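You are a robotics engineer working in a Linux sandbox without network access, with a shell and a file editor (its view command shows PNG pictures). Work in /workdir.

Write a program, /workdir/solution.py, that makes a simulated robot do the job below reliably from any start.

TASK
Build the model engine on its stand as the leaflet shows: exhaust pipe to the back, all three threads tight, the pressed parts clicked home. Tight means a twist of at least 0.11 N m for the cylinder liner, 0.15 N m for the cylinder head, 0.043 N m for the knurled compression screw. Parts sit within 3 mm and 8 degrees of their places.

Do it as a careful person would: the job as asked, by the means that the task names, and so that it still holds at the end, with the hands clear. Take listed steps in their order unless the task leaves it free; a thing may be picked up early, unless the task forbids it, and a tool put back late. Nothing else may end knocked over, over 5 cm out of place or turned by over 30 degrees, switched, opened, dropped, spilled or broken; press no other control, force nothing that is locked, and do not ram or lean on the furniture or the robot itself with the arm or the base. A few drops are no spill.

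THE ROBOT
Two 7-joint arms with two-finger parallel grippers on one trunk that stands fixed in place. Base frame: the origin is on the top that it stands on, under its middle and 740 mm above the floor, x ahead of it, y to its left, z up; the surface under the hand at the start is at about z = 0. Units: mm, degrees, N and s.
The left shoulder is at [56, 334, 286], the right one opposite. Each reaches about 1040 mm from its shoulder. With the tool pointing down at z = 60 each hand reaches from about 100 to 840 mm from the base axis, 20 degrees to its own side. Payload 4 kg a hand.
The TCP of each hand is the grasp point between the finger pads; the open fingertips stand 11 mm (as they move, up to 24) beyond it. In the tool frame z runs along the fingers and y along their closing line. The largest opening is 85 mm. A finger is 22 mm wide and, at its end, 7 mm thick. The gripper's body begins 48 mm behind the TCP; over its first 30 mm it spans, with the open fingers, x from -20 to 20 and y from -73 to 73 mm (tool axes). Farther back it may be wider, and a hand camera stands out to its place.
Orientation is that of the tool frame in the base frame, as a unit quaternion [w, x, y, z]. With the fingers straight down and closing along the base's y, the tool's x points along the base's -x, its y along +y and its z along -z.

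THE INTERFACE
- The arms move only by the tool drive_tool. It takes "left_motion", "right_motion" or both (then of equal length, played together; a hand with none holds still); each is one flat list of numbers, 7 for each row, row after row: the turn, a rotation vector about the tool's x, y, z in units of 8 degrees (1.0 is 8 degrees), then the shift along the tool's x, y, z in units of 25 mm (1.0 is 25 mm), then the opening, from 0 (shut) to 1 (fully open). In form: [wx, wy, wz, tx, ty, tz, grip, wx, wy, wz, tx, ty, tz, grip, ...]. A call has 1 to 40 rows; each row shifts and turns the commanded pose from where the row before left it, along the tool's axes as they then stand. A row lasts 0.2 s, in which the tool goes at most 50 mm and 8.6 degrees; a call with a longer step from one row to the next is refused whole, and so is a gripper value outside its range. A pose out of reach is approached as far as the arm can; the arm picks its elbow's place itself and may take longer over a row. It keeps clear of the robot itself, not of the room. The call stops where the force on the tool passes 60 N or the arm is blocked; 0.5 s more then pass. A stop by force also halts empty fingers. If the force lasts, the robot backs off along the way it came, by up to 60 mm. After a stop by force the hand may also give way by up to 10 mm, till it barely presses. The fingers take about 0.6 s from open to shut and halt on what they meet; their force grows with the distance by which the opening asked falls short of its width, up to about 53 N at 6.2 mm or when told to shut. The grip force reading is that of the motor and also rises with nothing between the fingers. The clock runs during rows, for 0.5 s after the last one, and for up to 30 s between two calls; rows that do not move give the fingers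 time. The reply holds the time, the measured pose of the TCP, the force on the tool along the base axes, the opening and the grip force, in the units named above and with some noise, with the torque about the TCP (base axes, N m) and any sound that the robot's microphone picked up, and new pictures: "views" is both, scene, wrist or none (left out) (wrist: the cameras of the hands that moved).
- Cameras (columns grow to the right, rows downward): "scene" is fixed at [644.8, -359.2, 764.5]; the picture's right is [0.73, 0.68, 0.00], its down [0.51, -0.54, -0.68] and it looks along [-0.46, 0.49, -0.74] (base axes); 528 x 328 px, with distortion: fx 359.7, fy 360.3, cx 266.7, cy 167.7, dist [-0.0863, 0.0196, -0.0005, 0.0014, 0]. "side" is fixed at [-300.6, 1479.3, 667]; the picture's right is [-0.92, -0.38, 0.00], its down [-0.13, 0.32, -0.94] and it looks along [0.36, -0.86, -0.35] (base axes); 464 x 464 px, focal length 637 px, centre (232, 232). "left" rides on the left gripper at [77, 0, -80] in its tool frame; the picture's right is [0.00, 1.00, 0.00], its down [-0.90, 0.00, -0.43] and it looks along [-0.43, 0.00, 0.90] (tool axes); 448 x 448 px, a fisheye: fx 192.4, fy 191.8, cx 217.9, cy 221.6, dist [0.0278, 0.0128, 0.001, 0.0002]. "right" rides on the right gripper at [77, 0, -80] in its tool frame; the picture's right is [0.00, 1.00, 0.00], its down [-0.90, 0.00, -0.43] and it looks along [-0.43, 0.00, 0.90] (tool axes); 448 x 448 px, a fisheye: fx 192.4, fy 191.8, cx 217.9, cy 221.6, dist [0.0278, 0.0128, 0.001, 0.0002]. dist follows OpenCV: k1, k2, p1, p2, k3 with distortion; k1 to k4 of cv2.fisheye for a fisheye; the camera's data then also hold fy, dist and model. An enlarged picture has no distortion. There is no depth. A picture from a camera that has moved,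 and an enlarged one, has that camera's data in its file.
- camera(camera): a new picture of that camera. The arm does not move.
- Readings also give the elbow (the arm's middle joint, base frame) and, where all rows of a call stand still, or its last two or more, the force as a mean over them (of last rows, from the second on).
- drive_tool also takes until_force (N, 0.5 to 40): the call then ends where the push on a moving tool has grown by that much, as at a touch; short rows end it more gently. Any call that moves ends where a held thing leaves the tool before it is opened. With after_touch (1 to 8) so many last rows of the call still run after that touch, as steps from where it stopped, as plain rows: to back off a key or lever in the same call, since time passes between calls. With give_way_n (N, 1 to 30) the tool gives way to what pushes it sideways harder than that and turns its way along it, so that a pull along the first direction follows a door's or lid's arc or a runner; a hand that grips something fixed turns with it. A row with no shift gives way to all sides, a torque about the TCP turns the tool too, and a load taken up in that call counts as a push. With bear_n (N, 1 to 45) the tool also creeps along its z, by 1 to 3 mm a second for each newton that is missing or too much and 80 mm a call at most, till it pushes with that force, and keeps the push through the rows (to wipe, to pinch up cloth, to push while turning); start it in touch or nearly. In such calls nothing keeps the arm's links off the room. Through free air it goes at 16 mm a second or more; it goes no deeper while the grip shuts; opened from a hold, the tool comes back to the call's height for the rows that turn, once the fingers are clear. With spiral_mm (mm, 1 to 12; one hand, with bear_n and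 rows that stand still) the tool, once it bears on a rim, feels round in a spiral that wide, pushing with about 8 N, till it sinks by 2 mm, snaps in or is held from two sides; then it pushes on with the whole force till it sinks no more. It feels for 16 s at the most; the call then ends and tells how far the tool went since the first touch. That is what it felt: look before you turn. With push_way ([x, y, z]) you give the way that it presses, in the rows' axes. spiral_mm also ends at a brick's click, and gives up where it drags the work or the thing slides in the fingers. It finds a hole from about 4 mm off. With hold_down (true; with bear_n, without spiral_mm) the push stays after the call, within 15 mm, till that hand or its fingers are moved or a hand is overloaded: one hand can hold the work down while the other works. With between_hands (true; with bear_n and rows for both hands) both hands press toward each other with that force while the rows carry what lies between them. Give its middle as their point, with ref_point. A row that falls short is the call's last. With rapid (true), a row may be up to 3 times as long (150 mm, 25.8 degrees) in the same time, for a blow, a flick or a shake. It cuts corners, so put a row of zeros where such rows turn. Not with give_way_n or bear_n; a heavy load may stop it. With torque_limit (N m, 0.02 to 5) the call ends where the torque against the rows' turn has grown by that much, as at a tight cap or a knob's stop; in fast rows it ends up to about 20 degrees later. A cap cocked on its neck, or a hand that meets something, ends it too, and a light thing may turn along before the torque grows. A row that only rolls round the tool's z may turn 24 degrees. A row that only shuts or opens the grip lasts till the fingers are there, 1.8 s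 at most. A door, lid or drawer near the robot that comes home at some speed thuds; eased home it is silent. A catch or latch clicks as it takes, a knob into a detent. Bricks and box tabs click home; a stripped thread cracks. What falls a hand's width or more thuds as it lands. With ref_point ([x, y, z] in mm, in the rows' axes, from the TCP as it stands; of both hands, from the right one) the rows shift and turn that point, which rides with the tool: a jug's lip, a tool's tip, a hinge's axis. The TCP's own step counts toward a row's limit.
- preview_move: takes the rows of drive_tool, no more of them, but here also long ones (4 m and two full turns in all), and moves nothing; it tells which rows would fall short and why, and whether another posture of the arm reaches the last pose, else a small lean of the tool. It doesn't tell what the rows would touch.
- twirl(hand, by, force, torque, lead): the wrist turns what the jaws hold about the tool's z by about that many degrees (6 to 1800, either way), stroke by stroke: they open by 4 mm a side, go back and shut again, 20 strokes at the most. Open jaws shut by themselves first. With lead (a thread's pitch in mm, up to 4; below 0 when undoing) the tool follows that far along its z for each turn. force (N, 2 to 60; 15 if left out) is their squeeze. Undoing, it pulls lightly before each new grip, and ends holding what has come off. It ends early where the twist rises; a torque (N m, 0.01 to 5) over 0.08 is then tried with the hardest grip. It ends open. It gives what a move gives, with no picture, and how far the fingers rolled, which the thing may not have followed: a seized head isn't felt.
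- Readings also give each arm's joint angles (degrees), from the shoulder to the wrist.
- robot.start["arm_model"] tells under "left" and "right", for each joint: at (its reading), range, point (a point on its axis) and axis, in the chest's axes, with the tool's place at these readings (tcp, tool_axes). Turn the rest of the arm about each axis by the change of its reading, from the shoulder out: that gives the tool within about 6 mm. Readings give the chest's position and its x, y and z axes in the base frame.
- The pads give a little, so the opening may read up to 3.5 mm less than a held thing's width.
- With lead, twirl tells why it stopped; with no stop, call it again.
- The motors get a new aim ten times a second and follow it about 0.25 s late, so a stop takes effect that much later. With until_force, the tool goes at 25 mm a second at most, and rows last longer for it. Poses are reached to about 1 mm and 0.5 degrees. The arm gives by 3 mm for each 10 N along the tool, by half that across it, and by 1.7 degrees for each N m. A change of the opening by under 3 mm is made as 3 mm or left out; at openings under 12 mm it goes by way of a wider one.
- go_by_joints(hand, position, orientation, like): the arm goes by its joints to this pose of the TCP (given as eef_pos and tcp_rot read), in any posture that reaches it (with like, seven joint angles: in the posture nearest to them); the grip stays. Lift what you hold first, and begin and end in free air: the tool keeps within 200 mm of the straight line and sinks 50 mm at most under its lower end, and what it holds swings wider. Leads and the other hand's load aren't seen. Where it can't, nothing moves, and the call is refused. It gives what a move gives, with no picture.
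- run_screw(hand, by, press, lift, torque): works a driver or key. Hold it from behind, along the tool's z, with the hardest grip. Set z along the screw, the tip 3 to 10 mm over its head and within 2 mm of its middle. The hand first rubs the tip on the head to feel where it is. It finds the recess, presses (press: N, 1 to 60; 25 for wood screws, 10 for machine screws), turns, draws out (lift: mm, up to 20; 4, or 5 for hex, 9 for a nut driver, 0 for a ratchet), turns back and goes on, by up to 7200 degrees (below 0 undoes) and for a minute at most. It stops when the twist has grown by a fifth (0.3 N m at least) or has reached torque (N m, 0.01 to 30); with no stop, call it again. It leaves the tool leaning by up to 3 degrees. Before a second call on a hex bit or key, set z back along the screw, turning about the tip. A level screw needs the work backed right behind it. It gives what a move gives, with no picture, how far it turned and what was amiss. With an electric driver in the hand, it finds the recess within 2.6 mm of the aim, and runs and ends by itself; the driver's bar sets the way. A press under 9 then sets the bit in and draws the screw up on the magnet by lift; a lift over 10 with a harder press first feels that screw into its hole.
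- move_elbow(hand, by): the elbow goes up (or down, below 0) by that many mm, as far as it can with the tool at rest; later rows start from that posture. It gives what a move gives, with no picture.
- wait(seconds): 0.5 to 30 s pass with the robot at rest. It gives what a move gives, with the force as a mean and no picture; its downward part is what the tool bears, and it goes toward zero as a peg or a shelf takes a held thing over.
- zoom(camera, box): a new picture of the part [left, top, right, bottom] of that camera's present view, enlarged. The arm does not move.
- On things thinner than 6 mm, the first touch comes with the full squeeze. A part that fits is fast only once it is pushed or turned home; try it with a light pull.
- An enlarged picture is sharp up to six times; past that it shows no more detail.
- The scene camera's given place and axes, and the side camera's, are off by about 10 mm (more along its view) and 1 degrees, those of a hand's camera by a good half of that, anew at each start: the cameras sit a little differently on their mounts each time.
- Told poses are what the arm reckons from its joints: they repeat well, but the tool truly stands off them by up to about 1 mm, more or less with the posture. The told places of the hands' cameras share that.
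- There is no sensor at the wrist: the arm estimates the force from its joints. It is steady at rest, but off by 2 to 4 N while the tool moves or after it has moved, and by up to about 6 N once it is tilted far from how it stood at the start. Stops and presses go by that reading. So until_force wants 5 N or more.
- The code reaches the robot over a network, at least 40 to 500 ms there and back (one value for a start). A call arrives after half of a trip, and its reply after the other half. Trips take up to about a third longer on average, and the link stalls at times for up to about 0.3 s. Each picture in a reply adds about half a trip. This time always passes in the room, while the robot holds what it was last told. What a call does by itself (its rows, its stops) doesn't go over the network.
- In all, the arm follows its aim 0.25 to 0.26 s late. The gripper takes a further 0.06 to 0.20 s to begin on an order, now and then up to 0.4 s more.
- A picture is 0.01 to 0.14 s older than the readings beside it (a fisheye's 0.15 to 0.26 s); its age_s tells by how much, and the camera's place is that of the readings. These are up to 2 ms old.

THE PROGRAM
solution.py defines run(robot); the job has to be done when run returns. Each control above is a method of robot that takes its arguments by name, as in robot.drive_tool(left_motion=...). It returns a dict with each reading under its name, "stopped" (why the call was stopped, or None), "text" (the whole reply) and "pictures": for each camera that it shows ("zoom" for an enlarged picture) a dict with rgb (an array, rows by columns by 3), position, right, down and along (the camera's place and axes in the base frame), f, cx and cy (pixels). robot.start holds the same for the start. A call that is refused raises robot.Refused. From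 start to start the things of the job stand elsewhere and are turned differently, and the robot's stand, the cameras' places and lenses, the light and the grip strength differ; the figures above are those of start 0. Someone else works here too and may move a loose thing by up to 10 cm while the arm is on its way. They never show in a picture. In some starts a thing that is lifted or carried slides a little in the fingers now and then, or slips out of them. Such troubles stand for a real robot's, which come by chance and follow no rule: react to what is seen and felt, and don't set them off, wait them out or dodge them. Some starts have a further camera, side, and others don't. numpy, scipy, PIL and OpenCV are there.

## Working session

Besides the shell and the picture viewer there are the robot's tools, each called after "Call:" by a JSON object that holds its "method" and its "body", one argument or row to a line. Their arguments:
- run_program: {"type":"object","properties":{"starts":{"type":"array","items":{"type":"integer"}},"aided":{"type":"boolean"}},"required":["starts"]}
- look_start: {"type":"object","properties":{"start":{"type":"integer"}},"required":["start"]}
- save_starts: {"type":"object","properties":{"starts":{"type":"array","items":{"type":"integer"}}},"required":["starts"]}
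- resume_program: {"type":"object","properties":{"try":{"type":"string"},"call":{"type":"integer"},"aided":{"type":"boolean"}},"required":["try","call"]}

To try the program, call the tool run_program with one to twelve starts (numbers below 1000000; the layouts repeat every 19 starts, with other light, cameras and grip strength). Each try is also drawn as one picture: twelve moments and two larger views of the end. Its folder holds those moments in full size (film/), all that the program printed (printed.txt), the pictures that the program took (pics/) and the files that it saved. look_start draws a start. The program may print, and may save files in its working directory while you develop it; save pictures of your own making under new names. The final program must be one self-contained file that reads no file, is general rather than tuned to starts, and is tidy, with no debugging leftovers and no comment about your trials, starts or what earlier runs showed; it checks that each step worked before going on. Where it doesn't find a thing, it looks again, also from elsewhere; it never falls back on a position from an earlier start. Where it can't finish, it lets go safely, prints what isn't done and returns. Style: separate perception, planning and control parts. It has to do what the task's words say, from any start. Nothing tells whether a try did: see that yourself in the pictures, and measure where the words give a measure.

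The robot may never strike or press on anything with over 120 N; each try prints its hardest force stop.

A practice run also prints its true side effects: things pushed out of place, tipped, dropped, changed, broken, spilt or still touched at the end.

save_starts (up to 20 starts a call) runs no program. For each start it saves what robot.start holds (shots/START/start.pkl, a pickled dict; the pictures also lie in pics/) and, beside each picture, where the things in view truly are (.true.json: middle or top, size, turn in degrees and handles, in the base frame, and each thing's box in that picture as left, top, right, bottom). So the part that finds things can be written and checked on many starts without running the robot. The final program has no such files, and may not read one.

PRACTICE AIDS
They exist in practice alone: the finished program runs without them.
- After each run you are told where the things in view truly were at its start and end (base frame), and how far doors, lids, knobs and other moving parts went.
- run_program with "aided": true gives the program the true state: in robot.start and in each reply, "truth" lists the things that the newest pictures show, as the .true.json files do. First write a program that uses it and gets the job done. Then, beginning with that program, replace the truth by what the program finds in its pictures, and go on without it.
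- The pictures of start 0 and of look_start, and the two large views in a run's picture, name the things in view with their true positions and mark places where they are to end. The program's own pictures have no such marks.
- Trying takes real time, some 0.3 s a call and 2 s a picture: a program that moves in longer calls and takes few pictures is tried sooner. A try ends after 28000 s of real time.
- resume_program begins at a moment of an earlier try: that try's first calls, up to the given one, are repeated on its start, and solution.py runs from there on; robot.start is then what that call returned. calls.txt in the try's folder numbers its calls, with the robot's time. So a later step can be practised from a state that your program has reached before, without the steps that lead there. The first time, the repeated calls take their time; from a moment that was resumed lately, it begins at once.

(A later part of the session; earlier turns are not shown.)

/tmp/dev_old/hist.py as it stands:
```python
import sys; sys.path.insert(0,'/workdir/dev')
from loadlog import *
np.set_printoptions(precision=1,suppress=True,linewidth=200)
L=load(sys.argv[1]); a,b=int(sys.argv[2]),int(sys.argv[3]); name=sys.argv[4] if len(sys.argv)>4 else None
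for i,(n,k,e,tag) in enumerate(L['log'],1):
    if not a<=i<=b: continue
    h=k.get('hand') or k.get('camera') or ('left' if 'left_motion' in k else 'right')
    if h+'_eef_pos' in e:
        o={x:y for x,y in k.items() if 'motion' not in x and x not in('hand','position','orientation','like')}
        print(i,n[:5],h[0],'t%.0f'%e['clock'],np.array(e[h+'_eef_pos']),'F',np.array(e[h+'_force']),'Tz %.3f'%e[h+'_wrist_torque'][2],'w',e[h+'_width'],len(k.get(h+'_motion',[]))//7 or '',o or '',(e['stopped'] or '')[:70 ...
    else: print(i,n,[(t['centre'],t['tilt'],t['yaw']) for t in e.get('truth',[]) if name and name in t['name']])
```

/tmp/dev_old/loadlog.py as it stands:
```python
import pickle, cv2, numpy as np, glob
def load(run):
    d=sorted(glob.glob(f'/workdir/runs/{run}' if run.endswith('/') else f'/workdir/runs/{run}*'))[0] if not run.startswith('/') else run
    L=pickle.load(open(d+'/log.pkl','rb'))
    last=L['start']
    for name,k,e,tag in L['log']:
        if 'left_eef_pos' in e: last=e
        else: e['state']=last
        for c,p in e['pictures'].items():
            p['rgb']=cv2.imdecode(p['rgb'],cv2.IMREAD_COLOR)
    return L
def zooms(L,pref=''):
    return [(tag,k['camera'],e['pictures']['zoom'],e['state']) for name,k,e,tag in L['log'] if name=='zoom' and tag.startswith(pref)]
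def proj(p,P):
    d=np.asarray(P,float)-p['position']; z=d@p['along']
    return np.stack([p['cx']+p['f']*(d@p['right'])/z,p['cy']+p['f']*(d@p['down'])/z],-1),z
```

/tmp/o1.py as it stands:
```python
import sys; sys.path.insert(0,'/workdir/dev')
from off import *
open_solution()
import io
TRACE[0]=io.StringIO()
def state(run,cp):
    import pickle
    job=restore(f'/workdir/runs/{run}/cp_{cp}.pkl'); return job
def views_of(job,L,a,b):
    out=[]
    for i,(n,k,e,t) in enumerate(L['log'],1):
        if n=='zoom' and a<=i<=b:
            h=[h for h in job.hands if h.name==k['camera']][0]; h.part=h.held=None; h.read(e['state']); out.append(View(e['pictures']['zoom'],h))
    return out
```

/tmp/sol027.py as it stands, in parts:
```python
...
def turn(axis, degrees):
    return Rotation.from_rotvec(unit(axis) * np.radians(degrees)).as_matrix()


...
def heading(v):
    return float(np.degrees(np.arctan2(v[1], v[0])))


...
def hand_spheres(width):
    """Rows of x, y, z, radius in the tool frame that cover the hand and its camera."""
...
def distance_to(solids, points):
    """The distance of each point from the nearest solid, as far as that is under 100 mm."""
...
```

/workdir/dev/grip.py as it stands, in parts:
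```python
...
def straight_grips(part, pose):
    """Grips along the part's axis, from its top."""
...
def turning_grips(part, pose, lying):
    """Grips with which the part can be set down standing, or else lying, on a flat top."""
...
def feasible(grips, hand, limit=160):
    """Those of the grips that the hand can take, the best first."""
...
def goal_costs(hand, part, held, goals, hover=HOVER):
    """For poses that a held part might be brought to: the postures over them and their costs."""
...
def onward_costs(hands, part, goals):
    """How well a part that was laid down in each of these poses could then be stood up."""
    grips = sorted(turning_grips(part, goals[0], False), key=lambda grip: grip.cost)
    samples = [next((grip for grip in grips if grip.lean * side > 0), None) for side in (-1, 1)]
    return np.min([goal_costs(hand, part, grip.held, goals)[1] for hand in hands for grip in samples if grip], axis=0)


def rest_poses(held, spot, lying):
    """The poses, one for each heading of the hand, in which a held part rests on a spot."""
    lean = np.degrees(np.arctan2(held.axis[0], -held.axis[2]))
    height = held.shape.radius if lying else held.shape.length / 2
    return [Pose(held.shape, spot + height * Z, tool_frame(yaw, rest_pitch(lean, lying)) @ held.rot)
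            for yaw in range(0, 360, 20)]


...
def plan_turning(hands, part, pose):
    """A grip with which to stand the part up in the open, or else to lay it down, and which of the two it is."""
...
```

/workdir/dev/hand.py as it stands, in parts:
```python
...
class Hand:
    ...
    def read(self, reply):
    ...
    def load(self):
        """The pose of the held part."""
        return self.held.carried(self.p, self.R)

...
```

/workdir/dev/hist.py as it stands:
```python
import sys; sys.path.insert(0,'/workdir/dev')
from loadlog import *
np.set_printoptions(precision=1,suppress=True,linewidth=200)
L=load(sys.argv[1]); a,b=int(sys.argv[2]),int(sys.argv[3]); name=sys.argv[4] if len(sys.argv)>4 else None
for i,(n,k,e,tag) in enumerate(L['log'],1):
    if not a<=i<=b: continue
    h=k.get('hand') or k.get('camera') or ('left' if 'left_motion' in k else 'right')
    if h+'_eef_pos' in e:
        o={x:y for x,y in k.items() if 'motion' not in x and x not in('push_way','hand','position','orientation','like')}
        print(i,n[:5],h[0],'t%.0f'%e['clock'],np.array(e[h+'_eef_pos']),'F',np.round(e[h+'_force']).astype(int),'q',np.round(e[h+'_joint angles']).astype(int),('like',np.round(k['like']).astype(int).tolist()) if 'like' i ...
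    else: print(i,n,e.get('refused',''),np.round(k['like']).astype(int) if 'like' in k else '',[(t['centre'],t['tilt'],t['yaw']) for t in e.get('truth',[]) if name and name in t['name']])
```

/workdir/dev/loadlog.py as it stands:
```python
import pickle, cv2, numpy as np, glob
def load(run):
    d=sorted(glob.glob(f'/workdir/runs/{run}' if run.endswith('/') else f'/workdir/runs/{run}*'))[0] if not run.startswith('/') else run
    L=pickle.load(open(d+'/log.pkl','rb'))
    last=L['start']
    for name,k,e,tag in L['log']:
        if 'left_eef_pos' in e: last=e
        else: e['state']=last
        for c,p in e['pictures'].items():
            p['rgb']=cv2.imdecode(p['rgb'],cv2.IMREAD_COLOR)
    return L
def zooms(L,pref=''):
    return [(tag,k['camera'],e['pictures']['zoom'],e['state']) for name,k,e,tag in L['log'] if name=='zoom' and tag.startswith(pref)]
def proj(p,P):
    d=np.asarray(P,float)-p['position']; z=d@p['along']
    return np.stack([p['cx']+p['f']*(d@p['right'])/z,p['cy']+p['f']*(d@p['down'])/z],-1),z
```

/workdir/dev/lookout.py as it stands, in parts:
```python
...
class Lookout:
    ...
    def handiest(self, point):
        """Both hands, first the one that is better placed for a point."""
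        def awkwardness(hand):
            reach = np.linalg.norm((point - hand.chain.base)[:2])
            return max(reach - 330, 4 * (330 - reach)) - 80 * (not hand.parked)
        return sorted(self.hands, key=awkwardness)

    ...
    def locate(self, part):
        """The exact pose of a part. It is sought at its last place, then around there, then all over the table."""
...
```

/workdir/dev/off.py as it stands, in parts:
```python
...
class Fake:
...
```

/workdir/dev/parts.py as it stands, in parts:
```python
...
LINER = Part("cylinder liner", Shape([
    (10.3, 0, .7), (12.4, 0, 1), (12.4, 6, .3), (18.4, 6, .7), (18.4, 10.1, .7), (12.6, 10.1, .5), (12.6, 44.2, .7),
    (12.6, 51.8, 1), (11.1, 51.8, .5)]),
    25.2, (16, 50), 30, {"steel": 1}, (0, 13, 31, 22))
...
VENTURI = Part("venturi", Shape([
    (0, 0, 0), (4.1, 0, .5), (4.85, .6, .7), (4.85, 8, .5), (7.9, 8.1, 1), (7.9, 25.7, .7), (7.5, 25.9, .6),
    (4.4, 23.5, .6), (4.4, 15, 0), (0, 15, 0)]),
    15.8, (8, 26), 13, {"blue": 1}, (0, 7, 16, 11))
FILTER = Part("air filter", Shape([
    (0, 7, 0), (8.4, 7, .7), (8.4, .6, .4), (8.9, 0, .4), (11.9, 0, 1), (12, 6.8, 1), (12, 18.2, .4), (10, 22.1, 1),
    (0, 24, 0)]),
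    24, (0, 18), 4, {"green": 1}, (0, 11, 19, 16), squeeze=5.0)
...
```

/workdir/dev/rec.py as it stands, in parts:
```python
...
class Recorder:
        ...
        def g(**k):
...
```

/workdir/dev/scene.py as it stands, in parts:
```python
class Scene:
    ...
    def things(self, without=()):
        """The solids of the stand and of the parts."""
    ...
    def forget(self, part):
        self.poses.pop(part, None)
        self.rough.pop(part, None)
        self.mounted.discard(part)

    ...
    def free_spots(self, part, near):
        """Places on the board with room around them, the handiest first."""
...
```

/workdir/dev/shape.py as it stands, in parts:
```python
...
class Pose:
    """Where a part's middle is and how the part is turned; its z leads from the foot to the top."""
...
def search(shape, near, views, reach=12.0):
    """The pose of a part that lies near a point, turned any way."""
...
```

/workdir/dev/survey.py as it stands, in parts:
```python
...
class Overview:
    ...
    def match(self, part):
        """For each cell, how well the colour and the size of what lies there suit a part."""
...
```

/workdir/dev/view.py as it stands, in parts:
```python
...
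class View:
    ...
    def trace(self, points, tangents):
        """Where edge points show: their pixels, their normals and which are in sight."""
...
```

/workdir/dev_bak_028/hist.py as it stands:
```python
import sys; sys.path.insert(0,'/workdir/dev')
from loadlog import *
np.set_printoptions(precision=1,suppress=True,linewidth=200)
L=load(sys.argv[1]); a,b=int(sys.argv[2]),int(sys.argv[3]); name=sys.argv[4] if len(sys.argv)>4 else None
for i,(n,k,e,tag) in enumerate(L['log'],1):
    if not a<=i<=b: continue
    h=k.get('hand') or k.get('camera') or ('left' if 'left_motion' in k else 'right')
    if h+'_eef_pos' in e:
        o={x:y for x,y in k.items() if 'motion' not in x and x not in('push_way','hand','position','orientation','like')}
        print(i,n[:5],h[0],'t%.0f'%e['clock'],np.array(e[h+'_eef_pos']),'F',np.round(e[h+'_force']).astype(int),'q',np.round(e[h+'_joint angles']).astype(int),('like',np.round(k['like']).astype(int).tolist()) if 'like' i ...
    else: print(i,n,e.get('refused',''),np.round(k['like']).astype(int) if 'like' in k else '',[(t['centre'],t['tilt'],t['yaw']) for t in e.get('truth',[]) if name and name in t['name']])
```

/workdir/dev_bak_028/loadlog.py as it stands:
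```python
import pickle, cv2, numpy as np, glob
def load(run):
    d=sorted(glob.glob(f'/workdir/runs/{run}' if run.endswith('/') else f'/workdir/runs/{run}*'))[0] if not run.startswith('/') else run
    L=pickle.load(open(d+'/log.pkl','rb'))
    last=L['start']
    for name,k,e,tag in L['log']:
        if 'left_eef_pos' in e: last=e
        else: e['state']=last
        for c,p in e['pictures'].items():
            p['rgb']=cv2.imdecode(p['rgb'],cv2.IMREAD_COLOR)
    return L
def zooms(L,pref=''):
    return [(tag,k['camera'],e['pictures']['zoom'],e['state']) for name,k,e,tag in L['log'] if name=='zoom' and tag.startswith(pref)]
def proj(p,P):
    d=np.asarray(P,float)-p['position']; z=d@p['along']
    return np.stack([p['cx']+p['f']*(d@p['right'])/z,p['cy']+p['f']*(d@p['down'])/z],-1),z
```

View /tmp/v.png

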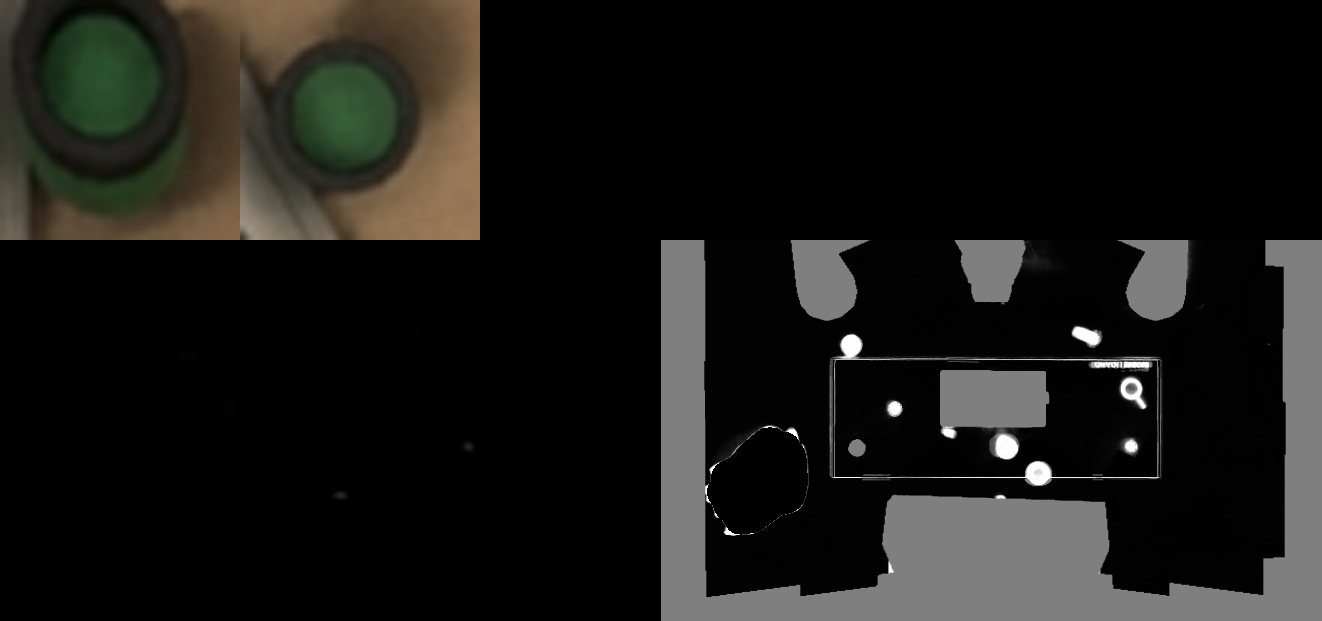

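```bash
cd /workdir/dev; cat > /tmp/a.py <<'E'
exec(open('/tmp/o1.py').read())
def why(job,part,pose):
    sc=job.scene
    print('leaflet',sc.fixed['leaflet'].centre,heading(sc.fixed['leaflet'].rot[:,0]), 'rough',{p.name[-5:]:q.round().tolist() for p,q in sc.rough.items() if np.linalg.norm(q-pose.centre)<130})
    for lying in (False,True):
        G=turning_grips(part,pose,lying)+([] if lying else straight_grips(part,pose))
        for h in job.hands:
            F=feasible(G,h); print(lying,h.name,len(G),'feasible',len(F),sorted({g.lean for g in F}))
        if G:
            p,R=np.array([g.p for g in G]),np.array([g.R for g in G]); sp=np.vstack([hand_spheres(part.width),hand_spheres(part.width+7)])
            pts=np.einsum("nij,mj->nmi",R,sp[:,:3])+p[:,None]
            names=dict(sc.fixed); 
            rooms={k:(distance_to([s],pts)-sp[:,3]).min(axis=1) for k,s in names.items()}
            rooms['trunk']=(distance_to(sc.trunk,pts)-sp[:,3]).min(axis=1)
            rooms['things']=(distance_to(sc.things((part,)),pts)-sp[:,3]).min(axis=1)
            tot=np.min(list(rooms.values()),axis=0)
            for i in np.argsort(-tot)[:4]: print('   lean',G[i].lean,'z',G[i].R[:,2],'x',G[i].R[:,0],{k:round(v[i],1) for k,v in rooms.items() if v[i]<6})
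def lying(part,c,yaw,tilt=90): return Pose(part.shape,c,turn(Z,yaw)@turn(Y,tilt))
if __name__=='__main__':
  job=state('029_start141','venturi')
  for y in (174,-6): why(job,VENTURI,lying(VENTURI,[425.8,-191.6,23.5],y))
E
python3 /tmp/a.py; sed -n '22,40p' ../runs/029_start150/trace.txt | cut -c1-160; python3 hist.py 029_start135 983 998 | grep -v zoom | cut -c1-170
```

```text
leaflet [579.18 118.84 112.79] -7.499999999999999 rough {'nturi': [426.0, -194.0, 28.0], ' tank': [368.0, -178.0, 44.0]}
False left 15 feasible 0 []
False right 15 feasible 0 []
   lean 60 z [ 0.5  -0.05 -0.87] x [-0.86  0.09 -0.5 ] {'board': np.float64(2.8), 'things': np.float64(-18.4)}
   lean 60 z [ 0.5  -0.05 -0.87] x [-0.86  0.09 -0.5 ] {'board': np.float64(4.9), 'things': np.float64(-20.7)}
   lean 55 z [ 0.57 -0.06 -0.82] x [-0.81  0.09 -0.57] {'board': np.float64(3.0), 'things': np.float64(-21.8)}
   lean 50 z [ 0.64 -0.07 -0.77] x [-0.76  0.08 -0.64] {'board': np.float64(2.9), 'things': np.float64(-23.7)}
True left 88 feasible 12 [-110, -105, -100, -95, 95, 100, 105, 110]
True right 88 feasible 30 [-135, -130, -125, -120, -110, -105, -100, -95, 95, 100, 105, 110, 120, 125, 130, 135, 140, 145, 150]
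   lean -135 z [-0.7   0.07 -0.71] x [ 0.7  -0.07 -0.71] {'board': np.float64(5.2)}
   lean 135 z [-0.7   0.07 -0.71] x [-0.7   0.07  0.71] {'board': np.float64(5.2)}
   lean 145 z [-0.81  0.09 -0.57] x [-0.57  0.06  0.82] {'board': np.float64(4.8)}
   lean 150 z [-0.86  0.09 -0.5 ] x [-0.5   0.05  0.87] {'board': np.float64(4.8), 'things': np.float64(5.8)}
leaflet [579.18 118.84 112.79] -7.499999999999999 rough {'nturi': [426.0, -194.0, 28.0], ' tank': [368.0, -178.0, 44.0]}
False left 15 feasible 0 []
False right 15 feasible 13 [-45, -40, -35, 45, 50, 55, 60]
   lean -45 z [-0.7   0.07 -0.71] x [-0.7   0.07  0.71] {'board': np.float64(5.2)}
   lean 45 z [-0.7   0.07 -0.71] x [ 0.7  -0.07 -0.71] {'board': np.float64(5.2)}
   lean -40 z [-0.76  0.08 -0.64] x [-0.64  0.07  0.77] {'board': np.float64(5.1)}
   lean -35 z [-0.81  0.09 -0.57] x [-0.57  0.06  0.82] {'board': np.float64(4.9)}
True left 88 feasible 16 [-85, -80, -75, -70, 70, 75, 80, 85]
True right 88 feasible 40 [-85, -80, -75, -70, -65, -60, -55, -50, -45, -40, -35, 45, 50, 55, 60, 65, 70, 75, 80, 85]
   lean 85 z [-0.09  0.01 -1.  ] x [ 0.99 -0.1  -0.09] {'board': np.float64(5.4)}
   lean -85 z [-0.09  0.01 -1.  ] x [-0.99  0.1   0.09] {'board': np.float64(5.4)}
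   lean -45 z [-0.7   0.07 -0.71] x [-0.7   0.07  0.71] {'board': np.float64(5.2)}
   lean 45 z [-0.7   0.07 -0.71] x [ 0.7  -0.07 -0.71] {'board': np.float64(5.2)}
[146] LOST NoWay('there is no way to take hold of the cylinder liner') 
[152] review right 3 [274.41 -96.02  15.  ] -0.22 0.56
[178] map [314.  -90.    7.5] [274.41 -96.02  15.  ] True [('iner', 3), ('ring', 12), ('cket', 1), ('ston', 2), ('head', 3), ('crew', 2), ('turi', 1), ('lter', 
[185] measured cylinder liner right 3 [263.11 145.7   31.94] tilt 98.4 fit 0.52 true [263.0, 147.0, 31.0] t98 y-87.0
[185] LOST NoWay('there is no way to take hold of the cylinder liner') 
[191] review right 3 [274.53 -96.17  15.  ] -0.18 0.55
[217] map [314.  -90.    7.5] [274.53 -96.17  15.  ] True [('iner', 4), ('ring', 12), ('cket', 1), ('ston', 2), ('head', 1), ('crew', 1), ('turi', 1), ('lter', 
[224] measured cylinder liner right 3 [262.59 145.78  31.57] tilt 99.4 fit 0.53 true [263.0, 147.0, 31.0] t98 y-87.0
[224] LOST NoWay('there is no way to take hold of the cylinder liner') 
[230] review right 3 [274.36 -96.49  15.  ] -0.12 0.52
[256] map [314.  -90.    7.5] [274.36 -96.49  15.  ] True [('iner', 4), ('ring', 12), ('cket', 1), ('ston', 2), ('head', 1), ('crew', 1), ('turi', 1), ('lter', 
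[263] measured cylinder liner right 3 [263.11 145.3   31.95] tilt 98.2 fit 0.59 true [263.0, 147.0, 31.0] t98 y-87.0
[263] LOST NoWay('there is no way to take hold of the cylinder liner') 
983 go_by r t2909 [ 219.8 -185.3  469.4] F [0 0 1] q [ 61 -34   0 105  14  81 -38]  w 8.9   
984 go_by r t2913 [ 278.7 -329.3  723.3] F [1 1 1] q [  0 -28   0  62   0  95 -15]  w 8.9   
985 go_by l t2915 [277.8 163.  377.7] F [0 1 0] q [ 23  -2  -4  96  -9  91 123]  w 0.0   
987 go_by l t2918 [278.2  22.8 377.7] F [ 0  2 -1] q [ 47  10   0  83 -10  89 104]  w 0.0   
989 go_by l t2922 [252.9 -44.8 141.6] F [0 2 1] q [ 57  32  -4  97  -3  60 152]  w 0.0   
991 go_by l t2924 [252.7 -45.5 160.1] F [ 0  2 -2] q [ 56  31  -4  95  -3  63 152]  w 0.0   
992 go_by l t2926 [228.   29.3 161.2] F [  7 -13  -5] q [ 52  20  -3 112  -7  54 145]  w 0.0   
993 go_by l t2928 [194.9 117.1 159.4] F [ 0  1 -1] q [ 48  10  -1 128 -10  48 139]  w 0.0   
994 go_by l t2929 [196.3 115.3 141.9] F [-6 10 47] q [ 46  11  -2 132 -12  41 142]  w 0.0   
996 go_by l t2931 [193.7 113.9 143.2] F [-1  3  0] q [ 48  11  -1 132 -11  41 135] ('like', [65, 15, -1, 125, -3, 43, 102]) w 0.0   stopped (left hand): the force on the 
997 go_by l t2934 [226.   48.1 274.8] F [ 0  3 -4] q [ 70  -6  -2 122  17  50 129]  w 0.0   
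```

```bash
cd /workdir/dev; cat > /tmp/b.py <<'E'
exec(open('/tmp/a.py').read().split("if __name__")[0])
job=state('029_start141','venturi'); sc=job.scene
pose=lying(VENTURI,[425.8,-191.6,24.36],174,91.5); sc.forget(VENTURI); sc.poses[VENTURI]=pose
hands=job.lookout.handiest(pose.centre)
print([h.parked for h in hands])
G=turning_grips(VENTURI,pose,True); F=feasible(G,hands[0]); print([(g.lean,round(g.cost,2)) for g in F][:10])
g=F[0]
for spot in sc.free_spots(VENTURI,pose.centre)[:6]:
    goals=rest_poses(g.held,spot,True)
    print(spot,np.isfinite(goal_costs(hands[0],VENTURI,g.held,goals)[1]).sum(),np.isfinite(onward_costs(hands,VENTURI,goals)).sum())
try: print(plan_turning(hands,VENTURI,pose))
except NoWay as e: print(e)
job=state('029_start150','liner'); sc=job.scene
why(job,LINER,lying(LINER,[263,145.7,31.6],-87,98.4))
job=state('029_start135','filter')
why(job,FILTER,lying(FILTER,[128.6,13,12],0,0))
job=state('029_start147','filter')
why(job,FILTER,lying(FILTER,[479,20,12],137,176))
E
python3 /tmp/b.py | sed 's/np.float64//g'
```

```text
[np.False_, np.True_]
[(-100, (1.71)), (100, (1.79)), (-120, (2.0)), (-125, (2.04)), (-130, (2.04)), (-135, (2.12)), (-110, (2.16)), (-110, (2.2)), (-105, (2.21)), (120, (2.34))]
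[389.65 -66.34  15.  ] 17 8
[389.13  -6.34  15.  ] 15 6
[388.6   53.65  15.  ] 15 8
[388.08 113.65  15.  ] 17 10
[342.69 158.26  15.  ] 18 15
[ 270.44 -157.39   15.  ] 11 9
(<__main__.Grip object at 0x7f9cb2a5aad0>, True)
leaflet [613.52 -54.   112.79] 0.0 rough {'liner': [288.0, 78.0, 41.0], ' ring': [256.0, 180.0, 21.0], 'iston': [368.0, 180.0, 23.0]}
False left 35 feasible 0 []
False right 35 feasible 0 []
   lean -45 z [-0.22  0.79 -0.57] x [0.15 0.61 0.78] {'board': (4.6), 'things': (-13.9)}
   lean -40 z [-0.21  0.84 -0.5 ] x [0.17 0.54 0.83] {'board': (4.6), 'things': (-14.7)}
   lean -40 z [-0.21  0.84 -0.5 ] x [0.17 0.54 0.83] {'board': (2.4), 'things': (-15.0)}
   lean -45 z [-0.22  0.79 -0.57] x [0.15 0.61 0.78] {'board': (2.9), 'things': (-15.6)}
True left 295 feasible 0 []
True right 295 feasible 0 []
   lean -135 z [-0.15 -0.61 -0.78] x [-0.22  0.79 -0.57] {'board': (5.0), 'things': (-9.8)}
   lean 135 z [-0.15 -0.61 -0.78] x [ 0.22 -0.79  0.57] {'board': (5.0), 'things': (-9.8)}
   lean 145 z [-0.11 -0.74 -0.67] x [ 0.25 -0.67  0.7 ] {'board': (4.4), 'things': (-10.1)}
   lean 140 z [-0.13 -0.67 -0.73] x [ 0.24 -0.73  0.64] {'board': (4.5), 'things': (-10.3)}
leaflet [513.5  -52.97 112.79] 1.5 rough {}
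False left 1656 feasible 0 []
False right 1656 feasible 0 []
   lean 15 z [-0.22  0.13 -0.97] x [-0.84  0.48  0.26] {'table': (4.3), 'board': (0.8), 'trunk': (1.0), 'things': (3.6)}
   lean 15 z [-0.22 -0.13 -0.97] x [-0.84 -0.48  0.26] {'table': (4.3), 'board': (0.8), 'trunk': (0.3), 'things': (0.7)}
   lean 15 z [-0.22 -0.13 -0.97] x [-0.84 -0.48  0.26] {'board': (-0.1), 'trunk': (4.3), 'things': (0.6)}
   lean 15 z [-0.22  0.13 -0.97] x [-0.84  0.48  0.26] {'board': (-0.1), 'trunk': (4.7), 'things': (3.5)}
True left 384 feasible 0 []
True right 384 feasible 0 []
   lean -35 z [ 0.15 -0.55 -0.82] x [-0.21  0.79 -0.57] {'table': (4.7), 'board': (-5.3), 'trunk': (-4.3)}
   lean -40 z [ 0.17 -0.62 -0.77] x [-0.2   0.74 -0.64] {'table': (4.5), 'board': (-5.6), 'trunk': (-1.0)}
   lean 55 z [ 0.21 -0.79 -0.57] x [ 0.15 -0.55  0.82] {'table': (4.8), 'board': (-5.7), 'trunk': (0.1)}
   lean 60 z [ 0.22 -0.84 -0.5 ] x [ 0.13 -0.48  0.87] {'table': (4.8), 'board': (-5.8), 'trunk': (0.4)}
leaflet [591.49   6.62 112.79] -2.0 rough {' tank': [376.0, 34.0, 44.0]}
False left 0 feasible 0 []
False right 0 feasible 0 []
True left 423 feasible 0 []
True right 423 feasible 0 []
   lean 150 z [ 0.43  0.19 -0.88] x [-0.85 -0.23 -0.47] {'things': (2.8)}
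   lean 150 z [ 0.38  0.31 -0.87] x [-0.76 -0.44 -0.48] {'table': (4.4), 'leaflet': (1.3), 'things': (1.4)}
   lean 150 z [ 0.3   0.41 -0.86] x [-0.62 -0.61 -0.5 ] {'leaflet': (2.6), 'things': (0.8)}
   lean 150 z [ 0.19  0.48 -0.85] x [-0.43 -0.74 -0.51] {'leaflet': (0.4)}
```

```bash
cd /workdir/dev; cat >> /tmp/o1.py <<'E'
def resume(run,cp,stop=None):
    import re
    n=int(re.search(r'CP %s (\d+)'%cp,open(f'/workdir/runs/{run}/trace.txt').read()).group(1))
    L=load(run); F=Fake(L,stop); F.i=n; REC.robot=F; REC.Refused=F.Refused; REC.log=[None]*n; REC.start=L['start']
    globals()['checkpoint']=lambda *a:None
    job=state(run,cp); return job,L
E
cat > /tmp/b.py <<'E'
exec(open('/tmp/a.py').read().split("if __name__")[0])
job,L=resume('029_start141','venturi'); sc=job.scene
pose=job.lookout.locate(VENTURI); print(pose.centre,pose.axis)
hands=job.lookout.handiest(pose.centre)
G=turning_grips(VENTURI,pose,True); F=feasible(G,hands[0]); print(len(G),[(g.lean,round(g.cost,2)) for g in F][:10])
why(job,VENTURI,pose)
for g in F[:2]:
  for spot in sc.free_spots(VENTURI,pose.centre)[:6]:
    goals=rest_poses(g.held,spot,True)
    print(spot,np.isfinite(goal_costs(hands[0],VENTURI,g.held,goals)[1]).sum(),np.isfinite(onward_costs(hands,VENTURI,goals)).sum())
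try: print(plan_turning(hands,VENTURI,pose))
except NoWay as e: print(e)
E
python3 /tmp/b.py | sed 's/np.float64//g'
```

```text
[ 425.79 -191.58   24.36] [ 0.09  1.   -0.03]
86 []
leaflet [579.18 118.84 112.79] -7.499999999999999 rough {' tank': [368.0, -178.0, 44.0]}
False left 13 feasible 0 []
False right 13 feasible 0 []
   lean -35 z [-0.07 -0.83 -0.55] x [-0.05 -0.55  0.83] {'board': (5.7), 'things': (-12.3)}
   lean -40 z [-0.07 -0.78 -0.62] x [-0.05 -0.62  0.78] {'board': (5.8), 'things': (-12.6)}
   lean -35 z [-0.07 -0.83 -0.55] x [-0.05 -0.55  0.83] {'board': (3.4), 'things': (-14.6)}
   lean -45 z [-0.06 -0.72 -0.69] x [-0.06 -0.69  0.72] {'board': (5.8), 'things': (-15.3)}
True left 86 feasible 0 []
True right 86 feasible 0 []
   lean 145 z [ 0.07  0.8  -0.59] x [0.05 0.59 0.8 ] {'board': (5.7), 'things': (-3.4)}
   lean 150 z [ 0.07  0.85 -0.52] x [0.04 0.52 0.85] {'board': (5.6), 'things': (-5.6)}
   lean 145 z [ 0.07  0.8  -0.59] x [0.05 0.59 0.8 ] {'board': (3.6), 'things': (-7.1)}
   lean 150 z [ 0.07  0.85 -0.52] x [0.04 0.52 0.85] {'board': (3.5), 'things': (-8.3)}
there is no way to take hold of the venturi
```

```bash
cd /workdir/dev; python3 - <<'E'
import glob,re,collections,numpy as np
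np.set_printoptions(precision=2,suppress=True)
D=collections.defaultdict(list); M=collections.defaultdict(list)
for f in glob.glob('/workdir/runs/02[789]_*/trace.txt'):
    for l in open(f):
        m=re.match(r'\[\d+\] inspect (.*?) \[(.*?)\] tilt (\S+) yaw \S+ fit (\S+)',l)
        if m: D[m.group(1)].append([float(v) for v in m.group(2).split()]+[float(m.group(3)),float(m.group(4))])
        m=re.match(r'\[\d+\] measured (.*?) (?:left|right) \d \[(.*?)\] tilt (\S+) fit (\S+) true \[(.*?)\]',l)
        if m:
            e=np.array([float(v) for v in m.group(2).split()])-[float(v) for v in m.group(5).split(',')]
            M[m.group(1),bool(np.linalg.norm(e)<5)].append(float(m.group(4)))
for k,v in D.items():
    v=np.array(v); print('%-18s'%k,len(v),'mean',v.mean(0),'sd',v.std(0)[:3],'max z %.1f xy %.1f tilt %.1f min fit %.2f'%(v[:,2].max(),np.hypot(v[:,0],v[:,1]).max(),v[:,3].max(),v[:,4].min()))
for k in sorted(M): print(k,len(M[k]),sorted(M[k])[:5] if k[1] else sorted(M[k])[-5:])
E
sed -n '/CP filter/,/CP tank/p' ../runs/029_start146/trace.txt | cut -c1-150 | tail -14;  python3 hist.py 029_start129 583 594 | grep -v zoom | cut -c1-150
```

```text
cylinder liner     19 mean [ 0.3   0.12 -0.35  0.34  0.52] sd [0.34 0.16 0.55] max z 1.0 xy 0.8 tilt 1.0 min fit 0.38
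exhaust ring       123 mean [ 0.5  -0.04  0.05  0.56  0.56] sd [0.71 0.59 0.85] max z 2.1 xy 3.5 tilt 1.5 min fit 0.39
finned jacket      27 mean [ 0.3  -0.09  0.48  0.71  0.68] sd [0.47 0.46 0.98] max z 2.7 xy 1.6 tilt 1.4 min fit 0.48
contra piston      19 mean [0.22 0.28 0.17 0.53 0.61] sd [0.45 0.37 0.51] max z 1.2 xy 1.3 tilt 1.1 min fit 0.48
cylinder head      26 mean [ 0.35  0.1  -0.13  0.56  0.6 ] sd [0.38 0.42 0.57] max z 0.8 xy 1.1 tilt 1.4 min fit 0.53
compression screw  25 mean [0.36 0.08 0.35 0.44 0.57] sd [0.41 0.37 0.39] max z 1.0 xy 1.1 tilt 0.9 min fit 0.48
venturi            24 mean [ 0.73 -0.07  0.01  0.53  0.68] sd [0.48 0.54 0.93] max z 2.0 xy 2.0 tilt 1.8 min fit 0.43
air filter         26 mean [ 0.29 -0.2  -0.24  0.45  0.55] sd [0.66 1.36 0.92] max z 1.8 xy 5.6 tilt 1.3 min fit 0.10
fuel tank          26 mean [ 0.38 -0.01  1.59  0.6   0.55] sd [0.68 0.91 1.12] max z 3.5 xy 2.4 tilt 1.5 min fit 0.43
tank cap           23 mean [ 0.6  -0.27  1.29  0.5   0.62] sd [0.45 0.68 1.  ] max z 3.3 xy 1.9 tilt 1.1 min fit 0.49
('air filter', False) 16 [0.24, 0.25, 0.28, 0.29, 0.3]
('air filter', True) 40 [0.49, 0.5, 0.53, 0.54, 0.57]
('compression screw', False) 7 [0.19, 0.21, 0.24, 0.26, 0.27]
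('compression screw', True) 23 [0.44, 0.45, 0.49, 0.49, 0.49]
('contra piston', False) 1 [0.24]
('contra piston', True) 22 [0.48, 0.54, 0.56, 0.63, 0.65]
('cylinder head', False) 1 [0.23]
('cylinder head', True) 30 [0.53, 0.53, 0.53, 0.54, 0.56]
('cylinder liner', False) 8 [0.16, 0.17, 0.18, 0.34, 0.35]
('cylinder liner', True) 80 [0.29, 0.33, 0.33, 0.36, 0.37]
('exhaust ring', False) 27 [0.58, 0.59, 0.6, 0.62, 0.62]
('finned jacket', False) 1 [0.21]
('finned jacket', True) 20 [0.51, 0.52, 0.61, 0.62, 0.64]
('fuel tank', True) 17 [0.41, 0.41, 0.42, 0.49, 0.49]
('tank cap', True) 18 [0.59, 0.62, 0.67, 0.69, 0.71]
('venturi', False) 3 [0.16, 0.17, 0.18]
('venturi', True) 49 [0.55, 0.59, 0.63, 0.64, 0.65]
[547] gripped [-0.2  -0.21  0.04] [-0.05 -0.02  0.  ] [359.51 165.81  26.93] true [358.0, 166.0, 27.0] t0 y62.0
[550] in hand [ 0.03 -0.05  0.24] [ 0.  -0.1  0. ] fit 0.63 [274.78  62.45 175.35] true [274.0, 62.0, 176.0] t0 y122.0
[551] follow venturi [0.36 0.35 0.01] fit 0.71
[555] touch [ 0.16 -0.    4.35]
[556] bear [-0.04 -0.1   4.05] rest 1.0
   > 557 drive_tool the left tool went since the first touch: [-2.5, -3.6, -4.2] | heard: pop
[557] spiral [-2.54 -3.5  -4.55] 
[562] follow air filter [-0.19 -0.41  0.04] fit 0.80
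[568] press touch [-0.2 -1.   0.1]
   > 569 drive_tool heard: snap, snap
[569] press 15 [-0.2 -1.  -2.2] 1
[576] review left 3 [274.37   3.51  15.  ] 0.53 0.58
[576] inspect air filter [1.37 0.49 0.03] tilt 0.3 yaw 60.2 fit 0.74 true [274.0, 63.0, 99.0] t0 y95.0
CP tank 576
583 go_by l t1455 [279.3 122.8 215.9] F [-2 -1  0] q [ 32   2  -3 124 -11  49  62]  w 0.0   
585 go_by l t1457 [331.1 221.  197.4] F [-2 -2  0] q [ 21   2   7 129 -11  43  54] ('like', [14, 2, 0, 129, -11, 43, 53]) w 0.0   
587 go_by l t1462 [271.2 162.1 216.4] F [ 0 -1  0] q [ 33  -1  -9 126   4  51 136] ('like', [42, -1, 0, 126, 4, 51, 135]) w 0.0   
589 go_by l t1480 [281.  101.8 274.5] F [-3  0  0] q [ 53  -9   0 124  10  47 151]  w 0.0   
591 go_by l t1486 [285.   22.8 274.7] F [-1 -1  0] q [67 20  0 92 16 81 49]  w 0.0   
593 go_by l t1491 [302.   79.3 275. ] F [ 0 -1  1] q [ 36  19   0  93 -12  85 -33]  w 0.0   
```

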